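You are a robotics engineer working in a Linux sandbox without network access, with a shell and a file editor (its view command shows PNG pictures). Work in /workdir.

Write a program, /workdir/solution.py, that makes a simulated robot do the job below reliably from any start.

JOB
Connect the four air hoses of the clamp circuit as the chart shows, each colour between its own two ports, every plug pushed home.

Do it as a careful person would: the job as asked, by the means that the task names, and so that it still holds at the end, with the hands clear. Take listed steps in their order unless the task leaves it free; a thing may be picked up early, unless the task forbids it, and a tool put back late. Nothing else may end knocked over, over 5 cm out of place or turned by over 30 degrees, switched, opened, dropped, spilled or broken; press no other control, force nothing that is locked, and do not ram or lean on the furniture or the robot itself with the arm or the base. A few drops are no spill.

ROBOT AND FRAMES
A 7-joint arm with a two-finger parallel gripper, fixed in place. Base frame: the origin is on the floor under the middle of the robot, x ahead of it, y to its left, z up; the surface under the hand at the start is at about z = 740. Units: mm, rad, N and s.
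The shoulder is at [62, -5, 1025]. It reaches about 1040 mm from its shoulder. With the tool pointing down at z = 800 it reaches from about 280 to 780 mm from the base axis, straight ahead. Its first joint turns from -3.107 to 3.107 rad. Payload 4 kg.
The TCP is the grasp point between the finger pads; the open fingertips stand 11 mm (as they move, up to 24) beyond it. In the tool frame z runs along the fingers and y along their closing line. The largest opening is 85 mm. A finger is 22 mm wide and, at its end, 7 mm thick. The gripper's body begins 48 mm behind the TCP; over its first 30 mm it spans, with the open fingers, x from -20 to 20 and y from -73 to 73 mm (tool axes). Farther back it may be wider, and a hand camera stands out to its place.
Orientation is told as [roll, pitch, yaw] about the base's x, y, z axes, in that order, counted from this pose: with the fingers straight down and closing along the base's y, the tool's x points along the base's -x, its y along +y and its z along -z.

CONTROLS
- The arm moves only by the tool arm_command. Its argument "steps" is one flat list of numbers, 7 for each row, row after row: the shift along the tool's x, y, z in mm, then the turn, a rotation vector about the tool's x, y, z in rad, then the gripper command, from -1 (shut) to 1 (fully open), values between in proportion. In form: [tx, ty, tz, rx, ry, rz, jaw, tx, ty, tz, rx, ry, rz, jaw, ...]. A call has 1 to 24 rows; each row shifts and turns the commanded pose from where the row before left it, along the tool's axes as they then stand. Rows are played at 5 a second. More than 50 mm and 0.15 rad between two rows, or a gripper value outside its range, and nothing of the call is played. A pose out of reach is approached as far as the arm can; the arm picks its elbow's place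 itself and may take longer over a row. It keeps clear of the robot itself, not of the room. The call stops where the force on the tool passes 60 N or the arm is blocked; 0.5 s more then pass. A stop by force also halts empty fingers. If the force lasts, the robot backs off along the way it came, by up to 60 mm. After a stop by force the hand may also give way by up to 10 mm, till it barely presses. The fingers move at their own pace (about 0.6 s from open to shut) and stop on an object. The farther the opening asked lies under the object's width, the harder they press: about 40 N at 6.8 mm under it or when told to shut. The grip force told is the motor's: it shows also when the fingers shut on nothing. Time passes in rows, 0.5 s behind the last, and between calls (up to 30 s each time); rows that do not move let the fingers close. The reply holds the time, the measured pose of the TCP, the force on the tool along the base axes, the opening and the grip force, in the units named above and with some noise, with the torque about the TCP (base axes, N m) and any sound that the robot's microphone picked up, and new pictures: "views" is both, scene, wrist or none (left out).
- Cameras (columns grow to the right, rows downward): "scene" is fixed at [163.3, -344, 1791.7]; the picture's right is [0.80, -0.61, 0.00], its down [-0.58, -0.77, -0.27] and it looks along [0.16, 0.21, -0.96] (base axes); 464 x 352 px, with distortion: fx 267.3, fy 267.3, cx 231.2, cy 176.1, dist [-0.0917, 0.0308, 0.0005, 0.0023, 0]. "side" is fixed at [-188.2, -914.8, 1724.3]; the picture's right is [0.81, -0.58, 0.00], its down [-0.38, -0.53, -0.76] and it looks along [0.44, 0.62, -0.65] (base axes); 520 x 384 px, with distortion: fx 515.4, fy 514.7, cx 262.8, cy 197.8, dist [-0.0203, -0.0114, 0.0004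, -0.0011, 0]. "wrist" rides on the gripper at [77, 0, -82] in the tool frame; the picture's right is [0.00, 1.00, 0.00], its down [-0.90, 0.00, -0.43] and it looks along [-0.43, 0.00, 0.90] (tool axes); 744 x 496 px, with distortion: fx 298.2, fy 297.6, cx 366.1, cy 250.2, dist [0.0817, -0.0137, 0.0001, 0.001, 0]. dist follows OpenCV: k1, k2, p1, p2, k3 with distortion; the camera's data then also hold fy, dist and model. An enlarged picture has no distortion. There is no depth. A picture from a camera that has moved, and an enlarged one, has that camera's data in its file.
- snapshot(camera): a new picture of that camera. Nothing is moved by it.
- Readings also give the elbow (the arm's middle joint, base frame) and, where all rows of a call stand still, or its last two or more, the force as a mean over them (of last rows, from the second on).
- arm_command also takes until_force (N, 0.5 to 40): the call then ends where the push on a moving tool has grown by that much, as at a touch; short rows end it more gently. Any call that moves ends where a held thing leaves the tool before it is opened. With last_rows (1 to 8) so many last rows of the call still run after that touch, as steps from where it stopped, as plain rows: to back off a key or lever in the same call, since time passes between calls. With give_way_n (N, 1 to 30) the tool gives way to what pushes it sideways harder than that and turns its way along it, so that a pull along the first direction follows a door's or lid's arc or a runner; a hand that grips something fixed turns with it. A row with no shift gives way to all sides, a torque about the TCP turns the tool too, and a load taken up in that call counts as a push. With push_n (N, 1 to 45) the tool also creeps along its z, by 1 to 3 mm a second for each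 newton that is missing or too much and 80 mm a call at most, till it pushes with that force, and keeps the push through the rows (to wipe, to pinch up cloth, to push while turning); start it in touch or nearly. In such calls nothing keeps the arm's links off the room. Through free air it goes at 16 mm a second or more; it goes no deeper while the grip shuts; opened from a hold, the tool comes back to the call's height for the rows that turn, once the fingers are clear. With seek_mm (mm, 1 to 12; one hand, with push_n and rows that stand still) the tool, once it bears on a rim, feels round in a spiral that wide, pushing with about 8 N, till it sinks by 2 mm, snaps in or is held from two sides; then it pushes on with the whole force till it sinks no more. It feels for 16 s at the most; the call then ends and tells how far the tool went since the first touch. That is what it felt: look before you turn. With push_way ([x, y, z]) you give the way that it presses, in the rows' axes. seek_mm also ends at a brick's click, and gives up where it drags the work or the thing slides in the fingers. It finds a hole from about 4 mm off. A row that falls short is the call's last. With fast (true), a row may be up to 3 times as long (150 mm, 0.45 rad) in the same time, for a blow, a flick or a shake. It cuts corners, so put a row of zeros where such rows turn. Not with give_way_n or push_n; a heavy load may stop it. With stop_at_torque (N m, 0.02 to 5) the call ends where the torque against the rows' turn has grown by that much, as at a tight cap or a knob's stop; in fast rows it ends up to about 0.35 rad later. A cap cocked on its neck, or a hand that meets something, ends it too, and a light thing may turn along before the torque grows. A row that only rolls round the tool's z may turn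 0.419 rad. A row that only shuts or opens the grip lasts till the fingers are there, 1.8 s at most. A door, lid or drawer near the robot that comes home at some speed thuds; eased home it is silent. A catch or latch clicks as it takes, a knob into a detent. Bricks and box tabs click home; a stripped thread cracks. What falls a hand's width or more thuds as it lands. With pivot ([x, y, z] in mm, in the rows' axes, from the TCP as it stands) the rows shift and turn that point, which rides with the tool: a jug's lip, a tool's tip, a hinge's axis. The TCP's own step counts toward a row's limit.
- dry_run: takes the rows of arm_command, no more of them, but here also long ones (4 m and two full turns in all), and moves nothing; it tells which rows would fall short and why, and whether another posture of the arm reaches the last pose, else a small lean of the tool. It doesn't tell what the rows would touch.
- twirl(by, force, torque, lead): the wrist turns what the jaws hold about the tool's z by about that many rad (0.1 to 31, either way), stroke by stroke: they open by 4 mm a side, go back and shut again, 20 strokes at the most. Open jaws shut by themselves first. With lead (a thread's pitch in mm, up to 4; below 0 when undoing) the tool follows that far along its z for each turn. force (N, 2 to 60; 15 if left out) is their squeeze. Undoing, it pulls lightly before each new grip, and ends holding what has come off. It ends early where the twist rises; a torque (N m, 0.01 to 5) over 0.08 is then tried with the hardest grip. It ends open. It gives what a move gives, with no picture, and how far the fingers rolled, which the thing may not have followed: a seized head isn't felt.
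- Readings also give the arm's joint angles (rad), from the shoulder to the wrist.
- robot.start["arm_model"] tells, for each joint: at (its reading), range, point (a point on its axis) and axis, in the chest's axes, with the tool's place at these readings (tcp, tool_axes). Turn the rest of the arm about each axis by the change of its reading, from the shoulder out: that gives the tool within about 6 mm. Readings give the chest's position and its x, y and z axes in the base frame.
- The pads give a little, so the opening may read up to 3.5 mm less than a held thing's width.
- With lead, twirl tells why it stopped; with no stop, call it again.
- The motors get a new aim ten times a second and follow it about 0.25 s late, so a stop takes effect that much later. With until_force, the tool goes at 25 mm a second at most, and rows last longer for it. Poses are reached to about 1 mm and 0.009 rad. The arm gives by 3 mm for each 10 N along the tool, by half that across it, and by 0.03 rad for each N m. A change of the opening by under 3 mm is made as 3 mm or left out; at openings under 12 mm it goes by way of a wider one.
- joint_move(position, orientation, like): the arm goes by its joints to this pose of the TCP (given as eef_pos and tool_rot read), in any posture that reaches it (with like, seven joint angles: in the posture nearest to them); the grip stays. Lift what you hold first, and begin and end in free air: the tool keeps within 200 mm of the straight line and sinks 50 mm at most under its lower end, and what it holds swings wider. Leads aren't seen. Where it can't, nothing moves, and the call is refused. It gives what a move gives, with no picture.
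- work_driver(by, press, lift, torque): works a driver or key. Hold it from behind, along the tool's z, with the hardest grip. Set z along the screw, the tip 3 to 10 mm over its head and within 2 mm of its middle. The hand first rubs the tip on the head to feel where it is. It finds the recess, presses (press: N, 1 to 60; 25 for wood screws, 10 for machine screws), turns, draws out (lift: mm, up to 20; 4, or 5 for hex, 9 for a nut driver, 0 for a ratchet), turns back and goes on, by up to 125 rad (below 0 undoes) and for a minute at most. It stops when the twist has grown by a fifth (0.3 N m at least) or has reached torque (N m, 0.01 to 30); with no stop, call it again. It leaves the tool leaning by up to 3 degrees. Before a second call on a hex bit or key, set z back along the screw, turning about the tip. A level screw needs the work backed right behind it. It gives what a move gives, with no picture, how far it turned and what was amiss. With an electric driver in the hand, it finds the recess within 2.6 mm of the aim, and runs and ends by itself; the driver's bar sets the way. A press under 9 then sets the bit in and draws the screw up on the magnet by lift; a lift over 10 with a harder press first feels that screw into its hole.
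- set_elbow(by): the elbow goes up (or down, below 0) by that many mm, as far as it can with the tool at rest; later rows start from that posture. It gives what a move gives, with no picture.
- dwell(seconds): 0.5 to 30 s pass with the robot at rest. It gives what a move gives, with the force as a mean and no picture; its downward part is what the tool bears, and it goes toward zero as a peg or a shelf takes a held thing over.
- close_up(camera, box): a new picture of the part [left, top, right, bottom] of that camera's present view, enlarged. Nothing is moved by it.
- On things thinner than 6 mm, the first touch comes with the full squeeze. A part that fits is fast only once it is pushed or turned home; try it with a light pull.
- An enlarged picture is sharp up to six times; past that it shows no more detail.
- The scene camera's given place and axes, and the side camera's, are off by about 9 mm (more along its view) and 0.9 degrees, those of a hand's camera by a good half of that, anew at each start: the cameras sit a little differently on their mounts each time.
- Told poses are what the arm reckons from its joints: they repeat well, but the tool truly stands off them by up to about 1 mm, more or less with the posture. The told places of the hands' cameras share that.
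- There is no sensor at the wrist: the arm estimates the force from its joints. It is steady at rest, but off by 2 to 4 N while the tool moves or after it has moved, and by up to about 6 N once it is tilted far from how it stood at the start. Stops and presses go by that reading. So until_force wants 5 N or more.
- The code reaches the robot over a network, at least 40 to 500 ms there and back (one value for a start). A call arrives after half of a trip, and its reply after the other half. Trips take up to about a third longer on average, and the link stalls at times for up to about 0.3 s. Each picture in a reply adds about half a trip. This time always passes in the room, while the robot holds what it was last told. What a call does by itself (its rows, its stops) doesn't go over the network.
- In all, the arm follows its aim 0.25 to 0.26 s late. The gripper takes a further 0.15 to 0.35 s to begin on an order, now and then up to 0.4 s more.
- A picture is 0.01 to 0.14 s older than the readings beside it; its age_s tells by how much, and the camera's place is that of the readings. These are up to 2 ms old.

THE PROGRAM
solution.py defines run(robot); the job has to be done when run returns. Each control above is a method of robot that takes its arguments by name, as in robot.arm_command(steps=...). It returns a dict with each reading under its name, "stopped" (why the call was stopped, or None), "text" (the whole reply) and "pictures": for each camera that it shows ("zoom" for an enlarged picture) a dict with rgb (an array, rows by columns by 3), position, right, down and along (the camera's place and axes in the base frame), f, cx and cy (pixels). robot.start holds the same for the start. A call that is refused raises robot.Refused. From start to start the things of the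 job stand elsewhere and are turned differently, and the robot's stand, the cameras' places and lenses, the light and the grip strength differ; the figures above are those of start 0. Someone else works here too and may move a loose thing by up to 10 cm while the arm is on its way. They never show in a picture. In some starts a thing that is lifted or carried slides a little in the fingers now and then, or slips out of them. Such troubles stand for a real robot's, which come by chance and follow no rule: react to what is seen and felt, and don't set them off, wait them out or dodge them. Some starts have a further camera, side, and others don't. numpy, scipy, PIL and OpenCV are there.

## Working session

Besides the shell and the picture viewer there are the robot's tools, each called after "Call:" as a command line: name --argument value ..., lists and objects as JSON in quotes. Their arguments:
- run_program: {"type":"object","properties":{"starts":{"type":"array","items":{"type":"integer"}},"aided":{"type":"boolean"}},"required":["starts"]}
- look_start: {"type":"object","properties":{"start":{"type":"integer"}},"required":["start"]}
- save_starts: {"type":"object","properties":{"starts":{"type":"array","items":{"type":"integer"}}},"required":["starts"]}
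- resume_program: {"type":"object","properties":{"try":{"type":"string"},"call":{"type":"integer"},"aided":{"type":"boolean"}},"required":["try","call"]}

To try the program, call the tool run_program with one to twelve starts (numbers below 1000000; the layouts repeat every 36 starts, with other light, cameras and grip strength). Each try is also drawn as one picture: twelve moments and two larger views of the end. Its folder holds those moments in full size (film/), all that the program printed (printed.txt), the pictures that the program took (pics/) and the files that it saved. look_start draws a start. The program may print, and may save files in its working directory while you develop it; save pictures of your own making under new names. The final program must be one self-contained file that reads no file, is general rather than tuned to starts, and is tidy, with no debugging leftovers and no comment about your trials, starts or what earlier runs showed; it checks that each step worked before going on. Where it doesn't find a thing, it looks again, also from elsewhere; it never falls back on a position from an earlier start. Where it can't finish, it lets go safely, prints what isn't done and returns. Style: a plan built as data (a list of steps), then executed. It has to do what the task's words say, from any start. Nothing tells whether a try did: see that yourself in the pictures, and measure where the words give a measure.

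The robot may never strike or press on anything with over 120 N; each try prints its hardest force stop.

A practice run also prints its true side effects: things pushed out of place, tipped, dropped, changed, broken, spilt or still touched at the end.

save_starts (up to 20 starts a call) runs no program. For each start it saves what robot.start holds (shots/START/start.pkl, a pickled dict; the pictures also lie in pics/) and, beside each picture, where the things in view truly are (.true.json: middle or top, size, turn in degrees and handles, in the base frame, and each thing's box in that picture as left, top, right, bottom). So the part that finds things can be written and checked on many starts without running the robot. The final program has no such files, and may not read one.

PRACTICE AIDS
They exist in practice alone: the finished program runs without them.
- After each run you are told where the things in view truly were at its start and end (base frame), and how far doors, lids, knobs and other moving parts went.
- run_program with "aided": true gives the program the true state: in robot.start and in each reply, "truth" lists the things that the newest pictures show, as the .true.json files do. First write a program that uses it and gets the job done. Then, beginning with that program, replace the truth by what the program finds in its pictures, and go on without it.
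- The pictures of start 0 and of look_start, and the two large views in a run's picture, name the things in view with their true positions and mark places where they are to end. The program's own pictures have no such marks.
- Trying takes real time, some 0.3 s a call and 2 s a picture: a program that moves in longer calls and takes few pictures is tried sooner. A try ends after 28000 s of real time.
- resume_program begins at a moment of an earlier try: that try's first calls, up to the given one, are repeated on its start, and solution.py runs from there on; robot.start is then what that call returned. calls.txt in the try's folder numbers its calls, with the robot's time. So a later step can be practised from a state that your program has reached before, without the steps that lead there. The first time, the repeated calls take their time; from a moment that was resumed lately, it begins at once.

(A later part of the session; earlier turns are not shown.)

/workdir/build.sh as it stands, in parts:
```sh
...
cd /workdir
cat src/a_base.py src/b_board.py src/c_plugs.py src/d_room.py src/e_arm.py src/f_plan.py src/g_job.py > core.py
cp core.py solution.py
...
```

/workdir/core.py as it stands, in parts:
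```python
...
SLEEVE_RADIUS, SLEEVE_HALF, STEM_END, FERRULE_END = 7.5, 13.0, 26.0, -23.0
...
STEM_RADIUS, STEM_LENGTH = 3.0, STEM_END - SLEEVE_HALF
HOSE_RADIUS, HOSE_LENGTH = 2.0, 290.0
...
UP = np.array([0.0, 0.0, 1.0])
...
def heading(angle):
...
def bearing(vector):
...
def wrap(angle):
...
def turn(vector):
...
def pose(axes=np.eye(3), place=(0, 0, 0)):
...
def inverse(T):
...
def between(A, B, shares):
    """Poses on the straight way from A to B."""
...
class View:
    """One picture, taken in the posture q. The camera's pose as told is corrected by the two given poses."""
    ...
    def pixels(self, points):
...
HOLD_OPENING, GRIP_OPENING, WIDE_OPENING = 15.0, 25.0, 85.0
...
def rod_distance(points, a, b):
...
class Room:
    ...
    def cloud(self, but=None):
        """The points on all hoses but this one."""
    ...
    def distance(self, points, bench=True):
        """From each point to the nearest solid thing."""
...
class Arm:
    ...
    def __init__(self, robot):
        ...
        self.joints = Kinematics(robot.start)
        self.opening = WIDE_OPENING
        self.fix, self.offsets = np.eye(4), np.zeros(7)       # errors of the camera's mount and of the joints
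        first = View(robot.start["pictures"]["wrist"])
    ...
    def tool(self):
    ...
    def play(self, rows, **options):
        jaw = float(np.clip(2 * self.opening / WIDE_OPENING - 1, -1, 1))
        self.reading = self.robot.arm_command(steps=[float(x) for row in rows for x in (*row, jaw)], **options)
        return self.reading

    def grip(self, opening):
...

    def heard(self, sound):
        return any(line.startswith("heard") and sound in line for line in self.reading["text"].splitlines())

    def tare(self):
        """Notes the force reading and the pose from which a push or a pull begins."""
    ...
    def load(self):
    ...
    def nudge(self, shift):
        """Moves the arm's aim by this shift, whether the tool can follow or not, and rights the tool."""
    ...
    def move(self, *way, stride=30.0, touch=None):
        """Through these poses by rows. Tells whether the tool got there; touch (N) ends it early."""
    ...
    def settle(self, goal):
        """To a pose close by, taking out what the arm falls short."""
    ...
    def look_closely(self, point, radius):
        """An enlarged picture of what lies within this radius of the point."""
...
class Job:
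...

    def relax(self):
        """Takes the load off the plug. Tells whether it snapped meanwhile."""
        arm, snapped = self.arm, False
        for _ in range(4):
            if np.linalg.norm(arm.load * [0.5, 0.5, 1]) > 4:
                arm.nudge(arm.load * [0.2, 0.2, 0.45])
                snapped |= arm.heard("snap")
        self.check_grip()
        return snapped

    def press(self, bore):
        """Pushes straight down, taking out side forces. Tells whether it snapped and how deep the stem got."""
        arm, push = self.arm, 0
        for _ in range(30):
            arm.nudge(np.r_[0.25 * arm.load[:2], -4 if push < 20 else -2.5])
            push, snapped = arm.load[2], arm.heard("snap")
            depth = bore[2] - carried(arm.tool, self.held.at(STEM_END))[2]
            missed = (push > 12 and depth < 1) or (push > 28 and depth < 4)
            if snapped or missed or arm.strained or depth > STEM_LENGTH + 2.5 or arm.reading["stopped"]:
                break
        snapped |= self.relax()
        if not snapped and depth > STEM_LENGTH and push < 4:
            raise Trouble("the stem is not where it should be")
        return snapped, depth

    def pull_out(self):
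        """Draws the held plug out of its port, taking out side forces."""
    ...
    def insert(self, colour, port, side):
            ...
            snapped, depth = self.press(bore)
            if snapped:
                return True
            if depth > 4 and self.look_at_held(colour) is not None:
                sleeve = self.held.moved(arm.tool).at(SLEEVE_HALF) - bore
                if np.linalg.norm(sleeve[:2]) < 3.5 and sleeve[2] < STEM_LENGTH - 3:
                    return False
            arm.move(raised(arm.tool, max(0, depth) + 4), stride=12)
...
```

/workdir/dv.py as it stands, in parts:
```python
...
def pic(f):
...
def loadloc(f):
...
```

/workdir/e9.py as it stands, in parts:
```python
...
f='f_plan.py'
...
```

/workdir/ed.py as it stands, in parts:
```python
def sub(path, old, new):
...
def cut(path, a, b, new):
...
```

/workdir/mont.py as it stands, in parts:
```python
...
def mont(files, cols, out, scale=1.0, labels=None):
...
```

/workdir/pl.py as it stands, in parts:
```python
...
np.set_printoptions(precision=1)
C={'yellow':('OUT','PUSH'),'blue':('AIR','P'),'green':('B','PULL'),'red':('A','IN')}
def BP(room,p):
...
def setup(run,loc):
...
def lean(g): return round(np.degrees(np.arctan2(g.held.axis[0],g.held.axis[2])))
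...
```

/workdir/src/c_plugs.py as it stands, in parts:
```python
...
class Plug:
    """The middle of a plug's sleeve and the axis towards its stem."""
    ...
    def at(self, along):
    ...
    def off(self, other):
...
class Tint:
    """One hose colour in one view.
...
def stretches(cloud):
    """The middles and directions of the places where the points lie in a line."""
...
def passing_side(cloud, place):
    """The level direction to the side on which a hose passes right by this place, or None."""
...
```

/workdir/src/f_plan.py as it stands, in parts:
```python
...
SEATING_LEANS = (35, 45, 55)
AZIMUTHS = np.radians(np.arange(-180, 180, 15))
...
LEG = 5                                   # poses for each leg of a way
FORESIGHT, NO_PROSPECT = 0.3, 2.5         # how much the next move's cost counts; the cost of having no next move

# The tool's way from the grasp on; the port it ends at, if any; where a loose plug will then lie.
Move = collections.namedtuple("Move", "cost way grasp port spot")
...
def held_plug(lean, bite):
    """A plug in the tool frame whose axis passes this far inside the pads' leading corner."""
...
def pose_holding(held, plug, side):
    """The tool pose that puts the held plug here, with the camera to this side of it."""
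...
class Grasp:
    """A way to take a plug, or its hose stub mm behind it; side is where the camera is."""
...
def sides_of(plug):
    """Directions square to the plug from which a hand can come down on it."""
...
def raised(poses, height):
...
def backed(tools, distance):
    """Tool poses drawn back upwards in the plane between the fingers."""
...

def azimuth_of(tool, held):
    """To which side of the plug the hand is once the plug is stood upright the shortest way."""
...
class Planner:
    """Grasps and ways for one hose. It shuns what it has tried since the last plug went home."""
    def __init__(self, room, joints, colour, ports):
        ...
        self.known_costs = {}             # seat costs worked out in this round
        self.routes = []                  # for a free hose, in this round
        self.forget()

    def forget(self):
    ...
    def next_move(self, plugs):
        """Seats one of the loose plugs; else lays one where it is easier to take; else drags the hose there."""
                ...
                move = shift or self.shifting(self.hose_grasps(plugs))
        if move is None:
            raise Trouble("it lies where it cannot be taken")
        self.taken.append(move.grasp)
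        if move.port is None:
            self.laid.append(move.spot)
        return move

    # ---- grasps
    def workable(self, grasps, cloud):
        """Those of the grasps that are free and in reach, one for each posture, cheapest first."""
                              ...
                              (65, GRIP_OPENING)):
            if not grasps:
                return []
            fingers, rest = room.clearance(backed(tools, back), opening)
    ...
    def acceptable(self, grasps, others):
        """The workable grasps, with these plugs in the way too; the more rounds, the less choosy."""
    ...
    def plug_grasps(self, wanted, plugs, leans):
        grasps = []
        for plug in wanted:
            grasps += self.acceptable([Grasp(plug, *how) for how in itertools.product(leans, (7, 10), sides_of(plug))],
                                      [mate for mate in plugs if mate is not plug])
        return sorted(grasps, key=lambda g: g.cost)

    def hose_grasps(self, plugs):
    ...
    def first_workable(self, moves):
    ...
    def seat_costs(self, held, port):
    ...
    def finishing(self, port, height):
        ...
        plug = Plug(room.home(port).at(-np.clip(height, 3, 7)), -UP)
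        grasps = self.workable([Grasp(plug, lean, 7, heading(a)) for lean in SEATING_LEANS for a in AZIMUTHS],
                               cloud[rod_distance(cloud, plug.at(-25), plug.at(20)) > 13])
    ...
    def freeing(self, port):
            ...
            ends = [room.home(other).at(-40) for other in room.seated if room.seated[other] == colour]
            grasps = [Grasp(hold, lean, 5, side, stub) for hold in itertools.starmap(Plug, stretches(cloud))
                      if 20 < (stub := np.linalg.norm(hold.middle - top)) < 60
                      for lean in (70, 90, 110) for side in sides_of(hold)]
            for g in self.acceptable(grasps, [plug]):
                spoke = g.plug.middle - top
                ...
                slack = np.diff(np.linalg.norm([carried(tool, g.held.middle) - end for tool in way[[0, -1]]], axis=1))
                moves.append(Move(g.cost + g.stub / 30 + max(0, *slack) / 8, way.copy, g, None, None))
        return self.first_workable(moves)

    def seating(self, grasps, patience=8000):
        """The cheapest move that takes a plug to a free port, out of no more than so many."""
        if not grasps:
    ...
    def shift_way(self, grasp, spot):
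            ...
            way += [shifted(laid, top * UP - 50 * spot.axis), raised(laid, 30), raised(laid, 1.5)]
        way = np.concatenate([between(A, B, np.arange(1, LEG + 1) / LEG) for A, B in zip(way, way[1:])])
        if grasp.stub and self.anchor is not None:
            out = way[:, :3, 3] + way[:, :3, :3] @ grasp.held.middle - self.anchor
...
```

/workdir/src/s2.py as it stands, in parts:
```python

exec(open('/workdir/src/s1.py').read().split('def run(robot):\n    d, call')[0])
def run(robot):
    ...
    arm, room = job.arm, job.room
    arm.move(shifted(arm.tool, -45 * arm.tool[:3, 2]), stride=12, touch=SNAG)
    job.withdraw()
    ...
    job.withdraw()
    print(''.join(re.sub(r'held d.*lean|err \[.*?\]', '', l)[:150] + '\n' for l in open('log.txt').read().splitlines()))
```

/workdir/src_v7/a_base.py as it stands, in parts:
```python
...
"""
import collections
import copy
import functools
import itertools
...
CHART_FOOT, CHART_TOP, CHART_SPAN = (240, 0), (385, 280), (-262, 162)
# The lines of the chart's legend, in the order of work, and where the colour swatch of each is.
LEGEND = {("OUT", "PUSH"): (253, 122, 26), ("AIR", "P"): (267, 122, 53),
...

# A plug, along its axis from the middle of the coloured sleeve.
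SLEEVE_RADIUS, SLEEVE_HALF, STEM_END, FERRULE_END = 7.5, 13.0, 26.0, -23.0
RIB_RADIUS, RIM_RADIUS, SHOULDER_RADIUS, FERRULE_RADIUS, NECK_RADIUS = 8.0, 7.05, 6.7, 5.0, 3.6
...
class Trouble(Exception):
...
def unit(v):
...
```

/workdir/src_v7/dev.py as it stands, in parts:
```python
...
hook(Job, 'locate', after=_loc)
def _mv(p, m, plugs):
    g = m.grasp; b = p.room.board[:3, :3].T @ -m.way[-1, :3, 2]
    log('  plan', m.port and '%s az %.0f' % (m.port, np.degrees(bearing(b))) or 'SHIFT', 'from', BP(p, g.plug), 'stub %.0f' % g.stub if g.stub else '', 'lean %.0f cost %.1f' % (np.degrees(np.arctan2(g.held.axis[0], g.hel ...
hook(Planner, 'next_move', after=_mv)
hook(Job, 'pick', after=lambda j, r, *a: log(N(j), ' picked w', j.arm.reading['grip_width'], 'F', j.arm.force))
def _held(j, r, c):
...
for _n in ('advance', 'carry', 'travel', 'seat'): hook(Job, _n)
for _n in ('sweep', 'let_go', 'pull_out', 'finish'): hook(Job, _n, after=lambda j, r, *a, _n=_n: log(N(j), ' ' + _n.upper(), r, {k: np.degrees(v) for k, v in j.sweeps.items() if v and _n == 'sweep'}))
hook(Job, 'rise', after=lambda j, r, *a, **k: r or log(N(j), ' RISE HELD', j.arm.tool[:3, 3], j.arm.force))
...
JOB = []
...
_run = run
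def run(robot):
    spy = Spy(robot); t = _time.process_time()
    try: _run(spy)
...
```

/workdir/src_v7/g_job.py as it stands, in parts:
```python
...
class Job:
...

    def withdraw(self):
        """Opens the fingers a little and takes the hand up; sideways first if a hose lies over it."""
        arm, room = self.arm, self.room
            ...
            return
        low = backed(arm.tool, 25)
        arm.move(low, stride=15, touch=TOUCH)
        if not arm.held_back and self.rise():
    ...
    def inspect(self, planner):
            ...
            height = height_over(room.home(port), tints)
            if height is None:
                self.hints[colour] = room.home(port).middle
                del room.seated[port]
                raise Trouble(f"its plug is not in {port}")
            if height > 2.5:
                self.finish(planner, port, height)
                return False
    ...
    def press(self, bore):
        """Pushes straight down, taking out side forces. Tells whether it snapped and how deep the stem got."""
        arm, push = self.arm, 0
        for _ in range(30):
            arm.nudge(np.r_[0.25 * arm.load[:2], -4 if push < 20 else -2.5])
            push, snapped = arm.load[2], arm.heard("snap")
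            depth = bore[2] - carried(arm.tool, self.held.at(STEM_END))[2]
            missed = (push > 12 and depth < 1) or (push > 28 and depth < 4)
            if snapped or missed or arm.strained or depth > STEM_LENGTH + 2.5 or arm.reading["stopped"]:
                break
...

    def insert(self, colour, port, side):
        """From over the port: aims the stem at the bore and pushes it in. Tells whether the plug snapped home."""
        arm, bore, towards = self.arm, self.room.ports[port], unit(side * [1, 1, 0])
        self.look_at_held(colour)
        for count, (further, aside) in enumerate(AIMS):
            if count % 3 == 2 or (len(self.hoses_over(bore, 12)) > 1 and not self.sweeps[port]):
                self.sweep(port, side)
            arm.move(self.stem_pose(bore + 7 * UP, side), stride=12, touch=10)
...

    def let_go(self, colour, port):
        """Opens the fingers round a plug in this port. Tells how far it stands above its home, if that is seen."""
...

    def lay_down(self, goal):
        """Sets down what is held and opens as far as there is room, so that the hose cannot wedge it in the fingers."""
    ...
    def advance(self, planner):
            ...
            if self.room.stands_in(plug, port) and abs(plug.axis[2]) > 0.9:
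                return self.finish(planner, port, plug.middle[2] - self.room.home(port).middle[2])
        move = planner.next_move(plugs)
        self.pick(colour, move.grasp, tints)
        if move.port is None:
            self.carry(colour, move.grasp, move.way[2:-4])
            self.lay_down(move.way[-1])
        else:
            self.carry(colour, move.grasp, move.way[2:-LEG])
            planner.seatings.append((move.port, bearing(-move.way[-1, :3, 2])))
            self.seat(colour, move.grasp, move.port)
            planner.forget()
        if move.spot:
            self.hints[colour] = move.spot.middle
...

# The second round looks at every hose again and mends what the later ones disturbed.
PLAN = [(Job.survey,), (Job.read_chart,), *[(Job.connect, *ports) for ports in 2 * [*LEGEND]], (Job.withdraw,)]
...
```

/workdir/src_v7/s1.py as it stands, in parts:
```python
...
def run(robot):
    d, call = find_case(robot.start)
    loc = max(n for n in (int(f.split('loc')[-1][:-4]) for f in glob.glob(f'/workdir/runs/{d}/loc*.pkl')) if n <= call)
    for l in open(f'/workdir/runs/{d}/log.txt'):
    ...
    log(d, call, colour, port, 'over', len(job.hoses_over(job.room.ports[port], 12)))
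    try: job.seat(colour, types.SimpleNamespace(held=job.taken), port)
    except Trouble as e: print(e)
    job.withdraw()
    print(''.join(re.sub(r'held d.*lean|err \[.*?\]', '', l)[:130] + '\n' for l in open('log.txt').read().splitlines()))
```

```bash
cd /workdir && for r in 040_start45 040_start49 032_start45 032_start48 028_start13; do echo $r; grep -E "press False|LET_GO [12]|PULL_OUT" runs/$r/log.txt | head -6 | cut -c1-50 | tr '\n' ';'; echo; done; grep -E "LET_GO" runs/040_start4[59]/log.txt | cut -c6-60 | sed -n '7,9p;17,20p'
```

```text
040_start45
#390 976s  press False depth 11.1 peak 51;#407 995s  press False depth 10.7 peak 50;#417 1006s  PULL_OUT None {};
040_start49
#703 1948s  press False depth 12.9 peak 51;#717 1966s  press False depth 12.9 peak 53;#728 1980s  PULL_OUT None {};
032_start45
#51 130s  press False depth 0.4 peak 16;#399 1006s  press False depth 11.4 peak 48;#413 1021s  press False depth 15.9 peak 41;#478 1146s  press False depth 15.7 peak 48;#532 1237s  press False depth 18.2 peak 26;#542 1246s  press False depth 16.8 peak 1;
032_start48
#86 206s  press False depth -0.1 peak 18;#94 214s  press False depth -0.0 peak 19;#105 234s  press False depth -0.0 peak 19;#114 244s  press False depth -0.2 peak 19;#311 762s  press False depth -0.2 peak 16;#318 770s  press False depth -0.7 peak 17;
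028_start13
#391 934s  press False depth 11.0 peak 54;#407 950s  press False depth 10.7 peak 53;#429 978s  press False depth 11.5 peak 56;#445 994s  press False depth 12.5 peak 52;#464 1019s  press False depth 10.3 peak 52;#481 1036s  press False depth 10.7 peak 53;
040_start45/log.txt:#347 888s  LET_GO 0.024857073356860
040_start45/log.txt:#393 978s  LET_GO 0.0 {}
040_start45/log.txt:#409 996s  LET_GO 0.0 {}
040_start49/log.txt:#336 917s  LET_GO -0.00379670655126
040_start49/log.txt:#706 1950s  LET_GO None {}
040_start49/log.txt:#719 1967s  LET_GO 0.0 {}
040_start49/log.txt:#745 2008s  LET_GO None {}
```

```bash
cd /workdir && grep -n "LEGEND" src/*.py | cut -c1-170; cat > e16.py <<'E'
from ed import *
sub('a_base.py','import collections\n','import collections\nimport contextlib\n')
cut('a_base.py',"# The lines of the chart's legend",'\n# A plug, along','''# The lines of the chart's legend and where the colour swatch of each is. Lines and ports are in the order of work.
LEGEND = {("OUT", "PUSH"): (253, 122, 26), ("AIR", "P"): (267, 122, 53),
          ("PULL", "B"): (253, -72, 26), ("IN", "A"): (267, -72, 53)}
''')
sub('f_plan.py','''        routes = []
        for i in np.argsort(costs):''','''        costs += OUT_OF_ORDER * self.ports.index(port)
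        routes = []
        for i in np.argsort(costs):''')
sub('f_plan.py','''the cost of having no next move
''','''the cost of having no next move
OUT_OF_ORDER = 2.5                        # the cost of beginning with a hose's second port
''')
sub('g_job.py','''        arm, push = self.arm, 0
        for _ in range(30):
            arm.nudge(np.r_[0.25 * arm.load[:2], -4 if push < 20 else -2.5])
            push, snapped = arm.load[2], arm.heard("snap")''','''        arm, push, snapped = self.arm, 0, False
        for _ in range(30):
            arm.nudge(np.r_[0.25 * arm.load[:2], -4 if push < 20 and not snapped else -2.5])
            push, home, snapped = arm.load[2], snapped, snapped or arm.heard("snap")''')
sub('g_job.py','if snapped or missed or arm.strained','if home or missed or arm.strained')
sub('g_job.py','''    def insert(self, colour, port, side):
        """From over the port: aims the stem at the bore and pushes it in. Tells whether the plug snapped home."""
        arm, bore, towards = self.arm, self.room.ports[port], unit(side * [1, 1, 0])
        self.look_at_held(colour)
        for count, (further, aside) in enumerate(AIMS):
            if count % 3 == 2 or (len(self.hoses_over(bore, 12)) > 1 and not self.sweeps[port]):
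''','''    # ---- three ways to push a plug home; each tells whether it snapped
    def insert(self, planner, port, height):
        """From over the port: aims the stem at the bore and pushes. If it stuck at some height before, sweeps first."""
        arm, colour, bore, side = self.arm, planner.colour, self.room.ports[port], -self.arm.tool[:3, 2]
        towards = unit(side * [1, 1, 0])
        self.look_at_held(colour)
        for count, (further, aside) in enumerate(AIMS):
            if count % 3 == 2 or (count == 0 and (height or len(self.hoses_over(bore, 12)) > 1)):
''')
cut('g_job.py','    def let_go(self, colour, port):','    def lay_down(self, goal):','''    def insert_again(self, planner, port, height):
        """From round a plug that stands so far above its home: takes it, draws it out and inserts it."""
        arm = self.arm
        arm.settle(raised(pose_holding(self.taken, self.room.home(port), -arm.tool[:3, 2]), np.clip(height, 0, 7)))
        arm.tare()
        arm.grip(0)
        self.held = self.taken
        self.check_grip()
        self.pull_out()
        return self.insert(planner, port, height)

    def free_and_push(self, planner, port, height):
        """For a plug that stands so far above its home: swings out a hose that lies under it, takes it and pushes."""
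        top = self.room.ports[port]
        self.withdraw(back=45)
        self.observe(top, slant=0.5)
        grasp = planner.finishing(port, height)
        if move := planner.freeing(port):
            with contextlib.suppress(Trouble):
                self.pick(planner.colour, move.grasp)
                self.arm.move(*move.way[1:], stride=20, touch=SNAG)
                self.arm.move(move.way[2], stride=20, touch=SNAG)
            self.withdraw()
        self.pick(planner.colour, grasp)
        return self.press(top)[0]

    def let_go(self, colour, port):
        """Opens the fingers round a plug in this port. Tells how far it stands above its home, if that is seen."""
        self.arm.grip(GRIP_OPENING)
        home = self.room.home(port)
        self.hints[colour], self.trail = home.middle, []
        view = self.arm.look_closely(home.at(5), 42)
        height = height_over(home, [Tint(view, colour, self.room.board)])
        return height and height - foot_offset(view, self.room.ports[port])

    def seat(self, planner, port, first, height=0):
        """Pushes a plug in the first way and then in others, till it has snapped home and stays down."""
        self.room.seated.pop(port, None)
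        snapped = False
        for push in [first, *REMEDIES]:
            snapped = push(self, planner, port, height) or (snapped and push is Job.free_and_push)
            height = self.let_go(planner.colour, port) or 3 * (not snapped)
            if snapped and height < 1.3:
                self.room.seated[port] = planner.colour
                planner.forget()
                return self.withdraw(back=45)
        raise Trouble(f"its plug does not go home in {port}")

    # ---- connecting a hose
''')
sub('g_job.py','''    def withdraw(self):
        """Opens the fingers a little and takes the hand up; sideways first if a hose lies over it."""''','''    def withdraw(self, back=0):
        """Opens the fingers a little, draws them back so far and goes up; sideways first if a hose lies over them."""''')
sub('g_job.py','''        low = backed(arm.tool, 25)
''','''        if back:
            arm.move(shifted(arm.tool, -back * arm.tool[:3, 2]), stride=12, touch=SNAG)
        low = backed(arm.tool, 25)
''')
sub('g_job.py','self.finish(planner, port, height)','self.seat(planner, port, Job.free_and_push, height)')
sub('g_job.py','''                return self.finish(planner, port, plug.middle[2] - self.room.home(port).middle[2])''','''                return self.seat(planner, port, Job.free_and_push, plug.middle[2] - self.room.home(port).middle[2])''')
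sub('g_job.py','''            self.seat(colour, move.grasp, move.port)
            planner.forget()
''','''            self.seat(planner, move.port, Job.insert)
''')
sub('g_job.py','''            if height is None:
                self.hints[colour] = room.home(port).middle
                del''','''            self.hints[colour] = room.home(port).middle
            if height is None:
                del''')
sub('g_job.py','''# The second round looks''','''# For a plug that is in its port and has not snapped home.
REMEDIES = [Job.free_and_push, Job.free_and_push, Job.insert_again, Job.free_and_push, Job.insert_again]

# The second round looks''')
sub('f_plan.py','''                moves.append(Move(g.cost + g.stub / 30 + max(0, *slack) / 8, way.copy, g, None, None))
        return self.first_workable(moves)
''','''                moves.append(Move(g.cost + g.stub / 30 + max(0, *slack) / 8, way.copy, g, None, None))
        if move := self.first_workable(moves):
            self.taken.append(move.grasp)
        return move
''')
sub('dev.py',"'pull_out', 'finish')","'pull_out', 'free_and_push')")
sub('dev.py',"hook(Planner, 'next_move', after=_mv)","hook(Planner, 'next_move', after=_mv)\nhook(Planner, 'freeing', after=lambda p, m, port: log('  FREE', m and (BP(p, m.grasp.plug), 'stub %.0f cost %.1f' % (m.grasp.stub, m.cost), B(p, carried(m.way[-1], m.grasp.held.middle)))) or _loc(JOB[0], ([], []), p.colour, None))")
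cut('s2.py',"    arm.move(shifted(arm.tool, -45","    print(''.join","""    planner = Planner(room, job.joints, colour, [p for p in LEGEND if port in p][0]); planner.rounds = 1
    try: job.seat(planner, port, Job.free_and_push, 3)
    except Trouble as e: print(e)
""")
E
python3 e16.py; ./build.sh s2; ls shots | tr '\n' ' '
```

```text
src/a_base.py:41:LEGEND = {("OUT", "PUSH"): (253, 122, 26), ("AIR", "P"): (267, 122, 53),
src/c_plugs.py:341:    places = np.array(list(LEGEND.values()))[:, None, None] + (slips[:, None] + patch * [4, 1]) @ plane
src/c_plugs.py:346:    return dict(zip(LEGEND, colours)) if score > 0.6 else None
src/g_job.py:125:        middle = carried(board, np.mean(list(LEGEND.values()), axis=0))
src/g_job.py:469:PLAN = [(Job.survey,), (Job.read_chart,), *[(Job.connect, *ports) for ports in 2 * [*LEGEND]], (Job.withdraw,)]
src/s2.py:16:    planner = Planner(room, job.joints, colour, [p for p in LEGEND if port in p][0])
0 1 10 11 12 13 14 15 16 17 18 19 2 3 4 44 45 48 5 6 7 8 9 
```

Call:
save_starts --starts '[39,41,49]'

```text
shots/39: start.pkl, pics/000_scene.true.json, pics/000_wrist.true.json, pics/000_side.true.json
shots/41: start.pkl, pics/000_scene.true.json, pics/000_wrist.true.json, pics/000_side.true.json
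shots/49: start.pkl, pics/000_scene.true.json, pics/000_wrist.true.json, pics/000_side.true.json
```

```bash
cd /workdir && cat > e17.py <<'E'
from ed import *
sub('e_arm.py','''        self.opening = WIDE_OPENING
''','''        self.opening, self.snaps = WIDE_OPENING, 0
''')
sub('e_arm.py','''jaw)], **options)
        return self.reading
''','''jaw)], **options)
        self.snaps += any(line.startswith("heard") and "snap" in line for line in self.reading["text"].splitlines())
''')
cut('e_arm.py','    def heard(self','    def tare(','')
cut('g_job.py','    def relax(self):','    def pull_out(self):','''    def relax(self):
        """Takes the load off the plug."""
        for _ in range(4):
            if np.linalg.norm(self.arm.load * [0.5, 0.5, 1]) > 4:
                self.arm.nudge(self.arm.load * [0.2, 0.2, 0.45])
        self.check_grip()

    def press(self, bore):
        """Pushes straight down, taking out side forces. Tells whether it snapped and how deep the stem got."""
        arm, push, snaps = self.arm, 0, self.arm.snaps
        for _ in range(30):
            last = arm.snaps > snaps
            arm.nudge(np.r_[0.25 * arm.load[:2], -2.5 if last or push > 20 else -4])
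            push, depth = arm.load[2], bore[2] - carried(arm.tool, self.held.at(STEM_END))[2]
            missed = (push > 12 and depth < 1) or (push > 28 and depth < 4)
            if last or missed or arm.strained or depth > STEM_LENGTH + 2.5 or arm.reading["stopped"]:
                break
        self.relax()
        if arm.snaps == snaps and depth > STEM_LENGTH and push < 4:
            raise Trouble("the stem is not where it should be")
        return arm.snaps > snaps, depth

''')
sub('g_job.py','; each tells whether it snapped','')
sub('g_job.py','''            if snapped:
                return True
''','''            if snapped:
                return
''')
sub('g_job.py','''STEM_LENGTH - 3:
                    return False''','''STEM_LENGTH - 3:
                    return''')
sub('g_job.py','        return self.insert(planner, port, height)','        self.insert(planner, port, height)')
sub('g_job.py','        return self.press(top)[0]','        self.press(top)')
cut('g_job.py','''        self.room.seated.pop(port, None)
        snapped = False''','''                self.room.seated[port] = planner''','''        snaps = self.arm.snaps - bool(self.room.seated.pop(port, None))
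        for push in [first, *REMEDIES]:
            snaps = self.arm.snaps if push is Job.insert_again else snaps
            push(self, planner, port, height)
            snapped = self.arm.snaps > snaps
            height = self.let_go(planner.colour, port) or 3 * (not snapped)
            if snapped and height < 1.3:
''')
E
python3 e17.py; ./build.sh s2; grep -n "heard\|\.play(" core.py
```

```text
929:        self.snaps += any(line.startswith("heard") and "snap" in line for line in self.reading["text"].splitlines())
933:        self.play(np.zeros((1, 6)))
956:        self.play([np.r_[shift @ axes, 0.6 * turn_of(axes.T @ self.poise[:3, :3])] / 2] * 2 + [np.zeros(6)])
970:            self.play([*self.rows_to(part), np.zeros(6)], **options)
```

Call:
resume_program --try "040_start45" --call 393 --aided true

```text
start 45: the program ran to its end; ended at 1416 s after 246 calls; force stops 0; side effects: ah red hose b is still touched; ah blue hose is still touched; ah red hose is still touched; ah yellow hose is still touched; picture: runs/047_start45/film.png
truly, at the start (base frame, mm): blue air hose middle [590.0, -470.0, 743.0]; blue hose plug middle [590.0, -363.0, 747.0], turned 72.0 degrees; blue hose plug middle [667.0, -396.0, 747.0], turned 64.0 degrees; red air hose middle [302.0, 204.0, 743.0]; red hose plug middle [304.0, 97.0, 747.0], turned 123.0 degrees; red hose plug middle [381.0, 132.0, 747.0], turned 116.0 degrees; yellow air hose middle [328.0, -494.0, 743.0]; yellow hose plug middle [346.0, -388.0, 747.0], turned 58.0 degrees; yellow hose plug middle [416.0, -433.0, 747.0], turned 46.0 degrees; green air hose middle [594.0, 210.0, 743.0]; green hose plug middle [512.0, 143.0, 747.0], turned 53.0 degrees; green hose plug middle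 [586.0, 104.0, 747.0], turned 82.0 degrees
truly, at the end (base frame, mm): blue air hose middle [415.0, -16.0, 848.0]; blue hose plug middle [450.0, 20.0, 810.0], turned 45.0 degrees; blue hose plug middle [438.0, -101.0, 810.0], turned 106.0 degrees; red air hose middle [496.0, -183.0, 827.0]; red hose plug middle [502.0, -74.0, 810.0], turned 91.0 degrees; red hose plug middle [438.0, -223.0, 815.0], turned -145.0 degrees; yellow air hose middle [455.0, -230.0, 821.0]; yellow hose plug middle [438.0, -265.0, 810.0], turned -104.0 degrees; yellow hose plug middle [522.0, -200.0, 810.0], turned -167.0 degrees; green air hose middle [514.0, -197.0, 824.0]; green hose plug middle [522.0, -295.0, 810.0], turned -179.0 degrees; green hose plug middle [502.0, -126.0, 810.0], turned 91.0 degrees
]
#86 1152s  press False depth 15.6 peak 52
  height 2.5657960140819305 [2.6] [75.]
  height foot -0.4
#88 1154s  LET_GO 2.9657960140819286 {}
  FREE ('[   9.9 -130.7  111.4] h29 t-43', 'stub 56 cost 4.7', array([ -14.7, -133.7,  122.4]))
#100 1181s locate red [] others 0
#105 1191s  picked w 2.7 F [0.3 0.5 2.2]
   #106 arm_command {'until_force': 15.0} stopped: stopped in row 17: the force on the tool changed by as much as was ask [] [437.0, -235.5, 874.4] F 
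#116 1216s  picked w 16.0 F [ 1.3 -0.8  1.1]
#128 1231s  press False depth 14.9 peak 52
  height 2.651989108944426 [2.7] [75.]
  height foot -0.2
#130 1232s  LET_GO 2.851989108944424 {}
#138 1243s  PULL_OUT None {}
#139 1243s   36.8  tilt 2
#142 1255s  SWEEP None {'IN': array([90.])}
#144 1256s   36.3  tilt 1
#161 1277s  press False depth 14.5 peak 51
#162 1277s   42.0  tilt 1
#162 1277s  seated
  height 2.6873887584305924 [2.7] [76.]
  height foot 0.0
#164 1278s  LET_GO 2.6873887584305924 {}
  FREE ('[   3.3 -130.2  112.3] h3 t-47', 'stub 56 cost 5.2', array([ -18.5, -126.6,  123.5]))
#176 1306s locate red [] others 0
#181 1315s  picked w 2.7 F [ 0.8 -1.5  1.9]
   #182 arm_command {'until_force': 15.0} stopped: stopped in row 17: the force on the tool changed by as much as was ask [] [430.7, -234.5, 874.7] F 
   #185 arm_command {'until_force': 8.0} stopped: stopped in row 3: the force on the tool changed by as much as was aske [] [447.6, -233.9, 892.7] F [
   #187 arm_command {'until_force': 8.0} stopped: stopped in row 4: the force on the tool changed by as much as was aske [] [458.4, -189.3, 876.9] F [
#197 1356s  picked w 16.3 F [-2.6  2.8  8.7]
#203 1363s  press False depth 15.6 peak 35
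  height 2.3148616728254545 [2.3] [74.]
  height foot -0.4
#205 1365s  LET_GO 2.7148616728254527 {}
#214 1377s  PULL_OUT None {}
#215 1377s  HIDDEN
   #216 arm_command {'until_force': 8.0} stopped: stopped in row 11: the force on the tool changed by as much as was ask [] [412.9, -194.7, 888.5] F [
#217 1385s  SWEEP None {'IN': array([  90., -180.])}
#219 1386s  HIDDEN
   #224 arm_command {} stopped: stopped in row 3: the held thing left the tool; the commanded pose is  [] [439.0, -198.4, 841.5] F [-0.4, 1.1, 0.9] w 
#225 1393s  press False depth -2.6 peak 30
#228 1396s   53.3  tilt 20
#245 1416s  press False depth 16.4 peak 48
   #246 TROUBLE in look_at_held the plug has turned in the fingers
   #246 TROUBLE in insert the plug has turned in the fingers
   #246 TROUBLE in seat the plug has turned in the fingers
```

Call:
resume_program --try "040_start49" --call 706 --aided true

```text
start 49: the program crashed; ended at 1948 s after 0 calls; force stops 0; side effects: ah yellow hose is still touched; ah green hose is still touched; picture: runs/048_start49/film.png
truly, at the start (base frame, mm): blue air hose middle [588.0, -306.0, 743.0]; blue hose plug middle [590.0, -199.0, 747.0], turned 71.0 degrees; blue hose plug middle [666.0, -234.0, 747.0], turned 62.0 degrees; red air hose middle [346.0, 362.0, 743.0]; red hose plug middle [325.0, 258.0, 747.0], turned 109.0 degrees; red hose plug middle [407.0, 275.0, 747.0], turned 102.0 degrees; yellow air hose middle [330.0, -399.0, 743.0]; yellow hose plug middle [324.0, -293.0, 747.0], turned 71.0 degrees; yellow hose plug middle [403.0, -321.0, 747.0], turned 58.0 degrees; green air hose middle [626.0, 394.0, 743.0]; green hose plug middle [554.0, 315.0, 747.0], turned 61.0 degrees; green hose plug middle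 [634.0, 288.0, 747.0], turned 91.0 degrees
truly, at the end (base frame, mm): blue air hose middle [349.0, 100.0, 850.0]; blue hose plug middle [400.0, 170.0, 810.0], turned -31.0 degrees; blue hose plug middle [388.0, 50.0, 811.0], turned 120.0 degrees; red air hose middle [493.0, 50.0, 801.0]; red hose plug middle [531.0, 36.0, 748.0], turned 163.0 degrees; red hose plug middle [452.0, 76.0, 813.0], turned 90.0 degrees; yellow air hose middle [418.0, -59.0, 818.0]; yellow hose plug middle [472.0, -50.0, 810.0], turned 167.0 degrees; yellow hose plug middle [388.0, -115.0, 810.0], turned -103.0 degrees; green air hose middle [466.0, -78.0, 857.0]; green hose plug middle [472.0, -145.0, 810.0], turned 59.0 degrees; green hose plug middle [452.0, 24.0, 810.0], turned 148.0 degrees
Traceback (most recent call last):
  File "solution.py", line 1945, in run
    d, call = find_case(robot.start)
    ^^^^^^^
TypeError: cannot unpack non-iterable NoneType object
```

```bash
cd /workdir && head -24 runs/047_start45/log.txt | cut -c1-200; cat > t64.py <<'E'
from pl import *
from t46 import top
run=sys.argv[1]; port=sys.argv[2]
locs=[int(f[-7:-4]) for f in sorted(glob.glob(f'runs/{run}/loc???.pkl'))]
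fs=sorted(glob.glob(f'runs/{run}/pics/*_zoom.png'),key=lambda f:int(f.split('/')[-1].split('_')[0]))
ks=[int(l.split()[0][1:]) for l in open(f'runs/{run}/texts.txt') if l.startswith('#') and l.split()[1]=='close_up']
z=dict(zip(ks[::-1],fs[::-1]))
loc=locs[int(sys.argv[3])]
d=loadloc(f'runs/{run}/loc{loc:03d}.pkl')
def at(n,half=90,out=494):
    v=View(pic(z[n]),d['fix']); p=d['room'].home(port).middle
    c=v.pixels(p); s=out/(2*half*v.f[0]/v.depth(p))
    return cv2.warpAffine(v.rgb[:,:,::-1].astype(np.uint8),np.array([[s,0,312-s*c[0]],[0,s,out/2-s*c[1]]]),(624,out),flags=cv2.INTER_CUBIC)
mont([at(k) for k in [k for k in ks if k<=loc][-3:]]+[top(run,loc)],2,'v/m.png',0.9)
E
python3 t64.py 047_start45 IN 0
```

```text
  FREE ('[  15.9 -132.5  110.3] h90 t-14', 'stub 57 cost 2.7', array([ -12.5, -140.9,  120.9]))
#12 1006s locate red [] others 0
#19 1022s  picked w 2.7 F [ 0.  -0.6  1.4]
#32 1056s  picked w 14.8 F [-0.3 -2.8  1.4]
#43 1070s  press False depth 12.7 peak 50
#43 1070s  FREE_AND_PUSH None {}
  height 2.141086176073093 [2.1] [74.]
  height foot -0.4
#45 1071s  LET_GO 2.541086176073091 {}
  FREE ('[   8.5 -132.6  114.1] h57 t-25', 'stub 59 cost 3.5', array([ -17.4, -133.3,  125.1]))
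#57 1100s locate red [] others 0
#63 1113s  picked w 2.3 F [-1.1  1.4  0.7]
#74 1138s  picked w 16.0 F [-1.3 -1.1  0.9]
#86 1152s  press False depth 15.6 peak 52
  height 2.5657960140819305 [2.6] [75.]
  height foot -0.4
#88 1154s  LET_GO 2.9657960140819286 {}
  FREE ('[   9.9 -130.7  111.4] h29 t-43', 'stub 56 cost 4.7', array([ -14.7, -133.7,  122.4]))
#100 1181s locate red [] others 0
#105 1191s  picked w 2.7 F [0.3 0.5 2.2]
   #106 arm_command {'until_force': 15.0} stopped: stopped in row 17: the force on the tool changed by as much as was ask [] [437.0, -235.5, 874.4] F [2.2, -1.1, -3.1] w 2.7
#116 1216s  picked w 16.0 F [ 1.3 -0.8  1.1]
#128 1231s  press False depth 14.9 peak 52
  height 2.651989108944426 [2.7] [75.]
```

View /workdir/v/m.png

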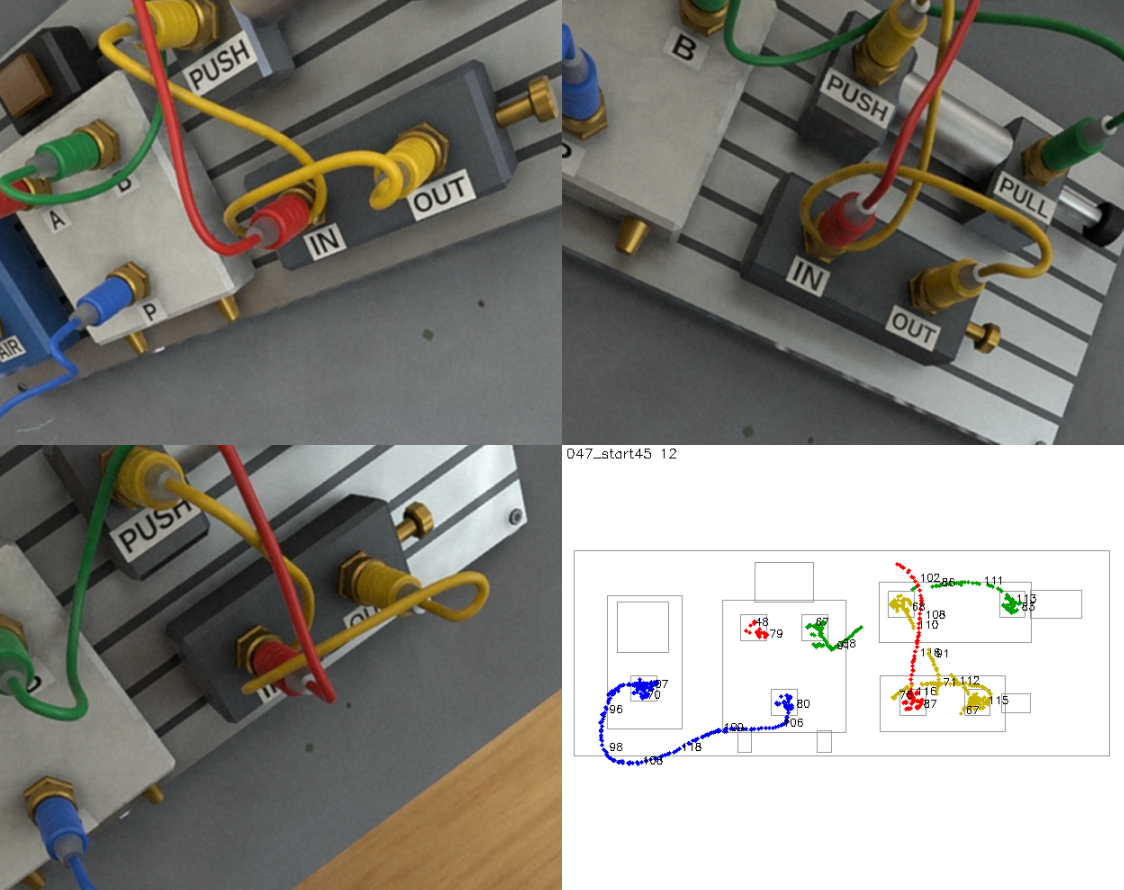

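```bash
cd /workdir && cat > e18.py <<'E'
from ed import *
cut('f_plan.py','            grasps = [Grasp(hold, lean, 5, side, stub) for hold','            for g in self.acceptable(grasps, [plug]):','''            grasps = []
            for hold in itertools.starmap(Plug, stretches(cloud)):
                stub, spoke = np.linalg.norm(hold.middle - top), unit(hold.middle - top)
                if 20 < stub < 65 and spoke[2] < 0.6 and abs(spoke @ hold.axis) > 0.6:
                    grasps += [Grasp(hold, lean, 5, side, stub) for lean in (70, 90, 110) for side in sides_of(hold)]
''')
cut('f_plan.py','''        grasps = self.workable([Grasp(plug, lean, 7, heading(a))''','''        if not grasps:
            raise Trouble(f"its plug in''','''        grasps = [Grasp(plug, lean, 7, heading(a)) for lean in SEATING_LEANS for a in AZIMUTHS]
        for g, cost in zip(grasps, np.ravel([self.seat_costs(held_plug(lean, 7), port) for lean in SEATING_LEANS])):
            g.cost += min(cost, 10)
        grasps = self.workable(grasps, cloud[rod_distance(cloud, plug.at(-25), plug.at(20)) > 13])
''')
sub('g_job.py','REMEDIES = [Job.free_and_push, Job.free_and_push, Job.insert_again, Job.free_and_push, Job.insert_again]','REMEDIES = 3 * [Job.insert_again, Job.free_and_push]')
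sub('s2.py',"l)[:150] + '\\n' for l in open('log.txt').read().splitlines())","l)[:130] + '\\n' for l in open('log.txt').read().splitlines() if not re.search('height|held|locate|seated|FREE_AND', l))")
E
python3 e18.py; ./build.sh s2; sed -i "s/'green':('B','PULL'),'red':('A','IN')/'green':('PULL','B'),'red':('IN','A')/" pl.py; cat > t65.py <<'E'
from pl import *
for run,loc,port in (('041_start44',12,'PULL'),('044_start44',12,'PULL'),('047_start45',12,'IN'),('047_start45',57,'IN'),('047_start45',100,'IN'),('047_start45',176,'IN')):
    room,p,_=setup(run,loc); p.rounds=1; I=inverse(room.board); top=room.ports[port]+2*UP; pl=room.home(port)
    c=room.hoses['yellow']; c=c[rod_distance(c,pl.at(-50),pl.at(30))>11]; o=passing_side(c,top)
    print(run,loc,'out',None if o is None else I[:3,:3]@o,[carried(I,m).round().astype(int).tolist() for m,_ in stretches(c) if np.linalg.norm(m-top)<65])
    g=p.finishing(port,3); m=p.freeing(port); print('   fin',lean(g),np.degrees(bearing(I[:3,:3]@g.side)).round(),g.cost.round(1),m and (m.cost.round(1),carried(I,m.grasp.plug.middle),carried(I,carried(m.way[-1],m.grasp.held.middle))))
E
python3 t65.py
```

```text
041_start44 12 out [ 1.  -0.2  0. ] [[43, -230, 83], [59, -230, 74], [70, -227, 68], [83, -215, 61], [87, -167, 68], [85, -157, 77], [84, -148, 86]]
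   fin 35 -180.0 1.4 (np.float64(5.3), array([  85.4, -156.8,   77.1]), array([ 126.4, -169.9,   82. ]))
044_start44 12 out [ 1.  -0.2  0. ] [[43, -230, 82], [57, -231, 75], [70, -227, 69], [79, -220, 64], [87, -167, 68], [85, -156, 78], [83, -148, 87]]
   fin 35 -180.0 1.8 (np.float64(5.2), array([  85.2, -156. ,   78. ]), array([ 126.9, -169.3,   83.1]))
047_start45 12 out [-1.  -0.2  0. ] [[5, -95, 78], [15, -131, 72], [11, -103, 92], [16, -132, 110], [21, -145, 103], [26, -130, 80], [38, -126, 89]]
   fin 45 -165.0 5.2 None
047_start45 57 out [-0.1 -1.   0. ] [[9, -133, 114], [15, -131, 72], [28, -129, 81], [38, -125, 90]]
   fin 35 180.0 1.0 None
047_start45 100 out [-1.  -0.1  0. ] [[10, -131, 111], [14, -128, 72], [16, -125, 101], [25, -128, 77], [51, -114, 99]]
   fin 35 120.0 3.1 None
047_start45 176 out [-0.2 -1.   0. ] [[-5, -134, 120], [3, -130, 112], [11, -126, 67], [11, -127, 101], [25, -127, 75], [51, -114, 96]]
   fin 35 120.0 2.4 (np.float64(10.3), array([  51.3, -114. ,   96.5]), array([  28.9, -163.9,  103.4]))
```

```bash
cd /workdir && grep -n -A4 "plan IN" runs/040_start45/log.txt | cut -c1-100; cat > e19.py <<'E'
from ed import *
sub('s1.py',"    try: job.seat(colour, types.SimpleNamespace(held=job.taken), port)","    planner = Planner(job.room, job.joints, colour, [p for p in LEGEND if port in p][0]); planner.rounds = 1\n    try: job.seat(planner, port, Job.insert)")
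sub('s1.py',"l)[:130] + '\\n' for l in open('log.txt').read().splitlines())","l)[:130] + '\\n' for l in open('log.txt').read().splitlines() if not re.search('height|held|locate|seated|FREE_AND', l))")
# tug
sub('f_plan.py','''        if move is None:
            raise Trouble("it lies where it cannot be taken")
        self.taken.append(move.grasp)
        if move.port is None:
            self.laid.append(move.spot)
        return move
''','''        return self.noted(move)

    def noted(self, move):
        if move:
            self.taken.append(move.grasp)
            self.laid += [move.spot] if move.spot and move.port is None else []
        return move
''')
sub('f_plan.py','''        if move := self.first_workable(moves):
            self.taken.append(move.grasp)
        return move
''','''        return self.noted(self.first_workable(moves))
''')
s=open('/workdir/src/f_plan.py').read().rstrip('\n')+'''

    def tugging(self):
        """For a plug that cannot be got at: the move that takes its hose by the seated end and lifts it outwards."""
        room, anchor, grasps, moves = self.room, self.anchor, [], []
        for middle, direction in stretches(room.hoses[self.colour]):
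            if (far := np.linalg.norm(middle - anchor)) > 45:
                hold = Plug(middle, direction * np.copysign(1, direction @ (middle - anchor)))
                grasps += [Grasp(hold, lean, 5, side, HOSE_LENGTH - 1.2 * far)
                           for lean in (35, 55, 70, 90) for side in sides_of(hold)]
        for g, angle, level in itertools.product(self.acceptable(grasps, [])[:12], AZIMUTHS, (1, 0.5, 0)):
            out = g.plug.middle - anchor
            reach, swing = 1.1 * np.linalg.norm(out), wrap(angle - bearing(out))
            spot = Plug(np.r_[anchor[:2], room.bench + SLEEVE_RADIUS] + (0.7 * reach + 50) * heading(angle), heading(angle))
            tilt = Rotation.align_vectors([unit(out * [1, 1, 0])], [g.plug.axis])[0].as_rotvec()
            places = [(0.2, 0, 0.5), (0.8, 0, 1), (0.8, 0.5, 1), (0.8, 1, 1), (0.4, 1, 1), (0, 1, 1)]
            way = [g.tool]
            for rise, swung, tilted in places:
                axes = turn(swung * swing * UP) @ turn(tilted * level * tilt)
                place = anchor + reach * (np.cos(rise) * heading(bearing(out) + swung * swing) + np.sin(rise) * UP)
                way.append(pose(axes, place - axes @ g.held.middle))
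            cost = g.cost + 0.4 * abs(swing) - level + 0.08 * (room.REACH - room.distance(spot.middle[None], False)[0])
            cost += sum(spot.off(old)[0] < 50 for old in self.laid)
            moves.append(Move(cost, functools.partial(in_legs, way), g, None, spot))
        return self.noted(self.first_workable(moves))


'''
open('/workdir/src/f_plan.py','w').write(s)
sub('f_plan.py','''        way = np.concatenate([between(A, B, np.arange(1, LEG + 1) / LEG) for A, B in zip(way, way[1:])])
''','''        way = in_legs(way)
''')
sub('f_plan.py','''def azimuth_of(''','''def in_legs(poses):
    """The way from the first of the poses through the others."""
    return np.concatenate([between(A, B, np.arange(1, LEG + 1) / LEG) for A, B in itertools.pairwise(poses)])


def azimuth_of(''')
sub('g_job.py','''        move = planner.next_move(plugs)
''','''        move = planner.next_move(plugs)
        if move is None and planner.anchor is not None:
            self.observe(planner.anchor - 40 * UP)
            move = planner.tugging()
        if move is None:
            raise Trouble("it lies where it cannot be taken")
''')
sub('dev.py','''def _mv(p, m, plugs):
''','''def _mv(p, m, plugs=None):
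    if plugs is None: log('  TUG'); _loc(JOB[0], ([], []), p.colour, None)
    if m is None: return log('  no move')
''')
sub('dev.py',"hook(Planner, 'next_move', after=_mv)","hook(Planner, 'next_move', after=_mv); hook(Planner, 'tugging', after=_mv)")
E
python3 e19.py; cat > src/s3.py <<'E'

exec(open('/workdir/src/s1.py').read().split('def run(robot):\n    d, call')[0])
FORCE_TUG = 0
def run(robot):
    "resume at a locate: connects that hose"
    d, call = find_case(robot.start)
    loc = min(n for n in (int(f.split('loc')[-1][:-4]) for f in glob.glob(f'/workdir/runs/{d}/loc*.pkl')) if n >= call)
    colour = pickle.load(open(f'/workdir/runs/{d}/loc{loc:03d}.pkl', 'rb'))['colour']
    job = resumed(robot, 'runs/' + d, loc, int(d.split('start')[1]))
    job.colours = dict(zip(LEGEND, ('yellow', 'blue', 'green', 'red')))
    if FORCE_TUG:
        nm = Planner.next_move; first = [1]
        def once(p, plugs):
            if first: first.pop(); p.rounds += 1; return None
            return nm(p, plugs)
        Planner.next_move = once
    try: job.connect(*[p for p in LEGEND if job.colours[p] == colour][0])
    except Trouble as e: print(e)
    print(''.join(re.sub(r'held d.*lean|err \[.*?\]', '', l)[:130] + '\n' for l in open('log.txt').read().splitlines() if not re.search('height|held|seated|FREE_AND|picked|inspect', l)))
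E
./build.sh s3
```

```text
83:  plan IN az -165 from [-101.4  -53.8    7.5] h178 t0  lean 55 cost 0.9 spot None
84-#366 932s  picked w 14.8 F [-0.9  0.   1.8]
85-#372 949s  held d [-0.2  0.  -1.1] taken [-3.32, 0.0, 21.11] lean 46.1 err [0.6 0.5 0.8] tilt 8
86-#375 960s  SWEEP None {'IN': array([-150.])}
87-#377 960s  held d [ 0.1  0.  -1.2] taken [-3.32, 0.0, 21.11] lean 47.6 err [-0.1  0.3  0.2] tilt 
```

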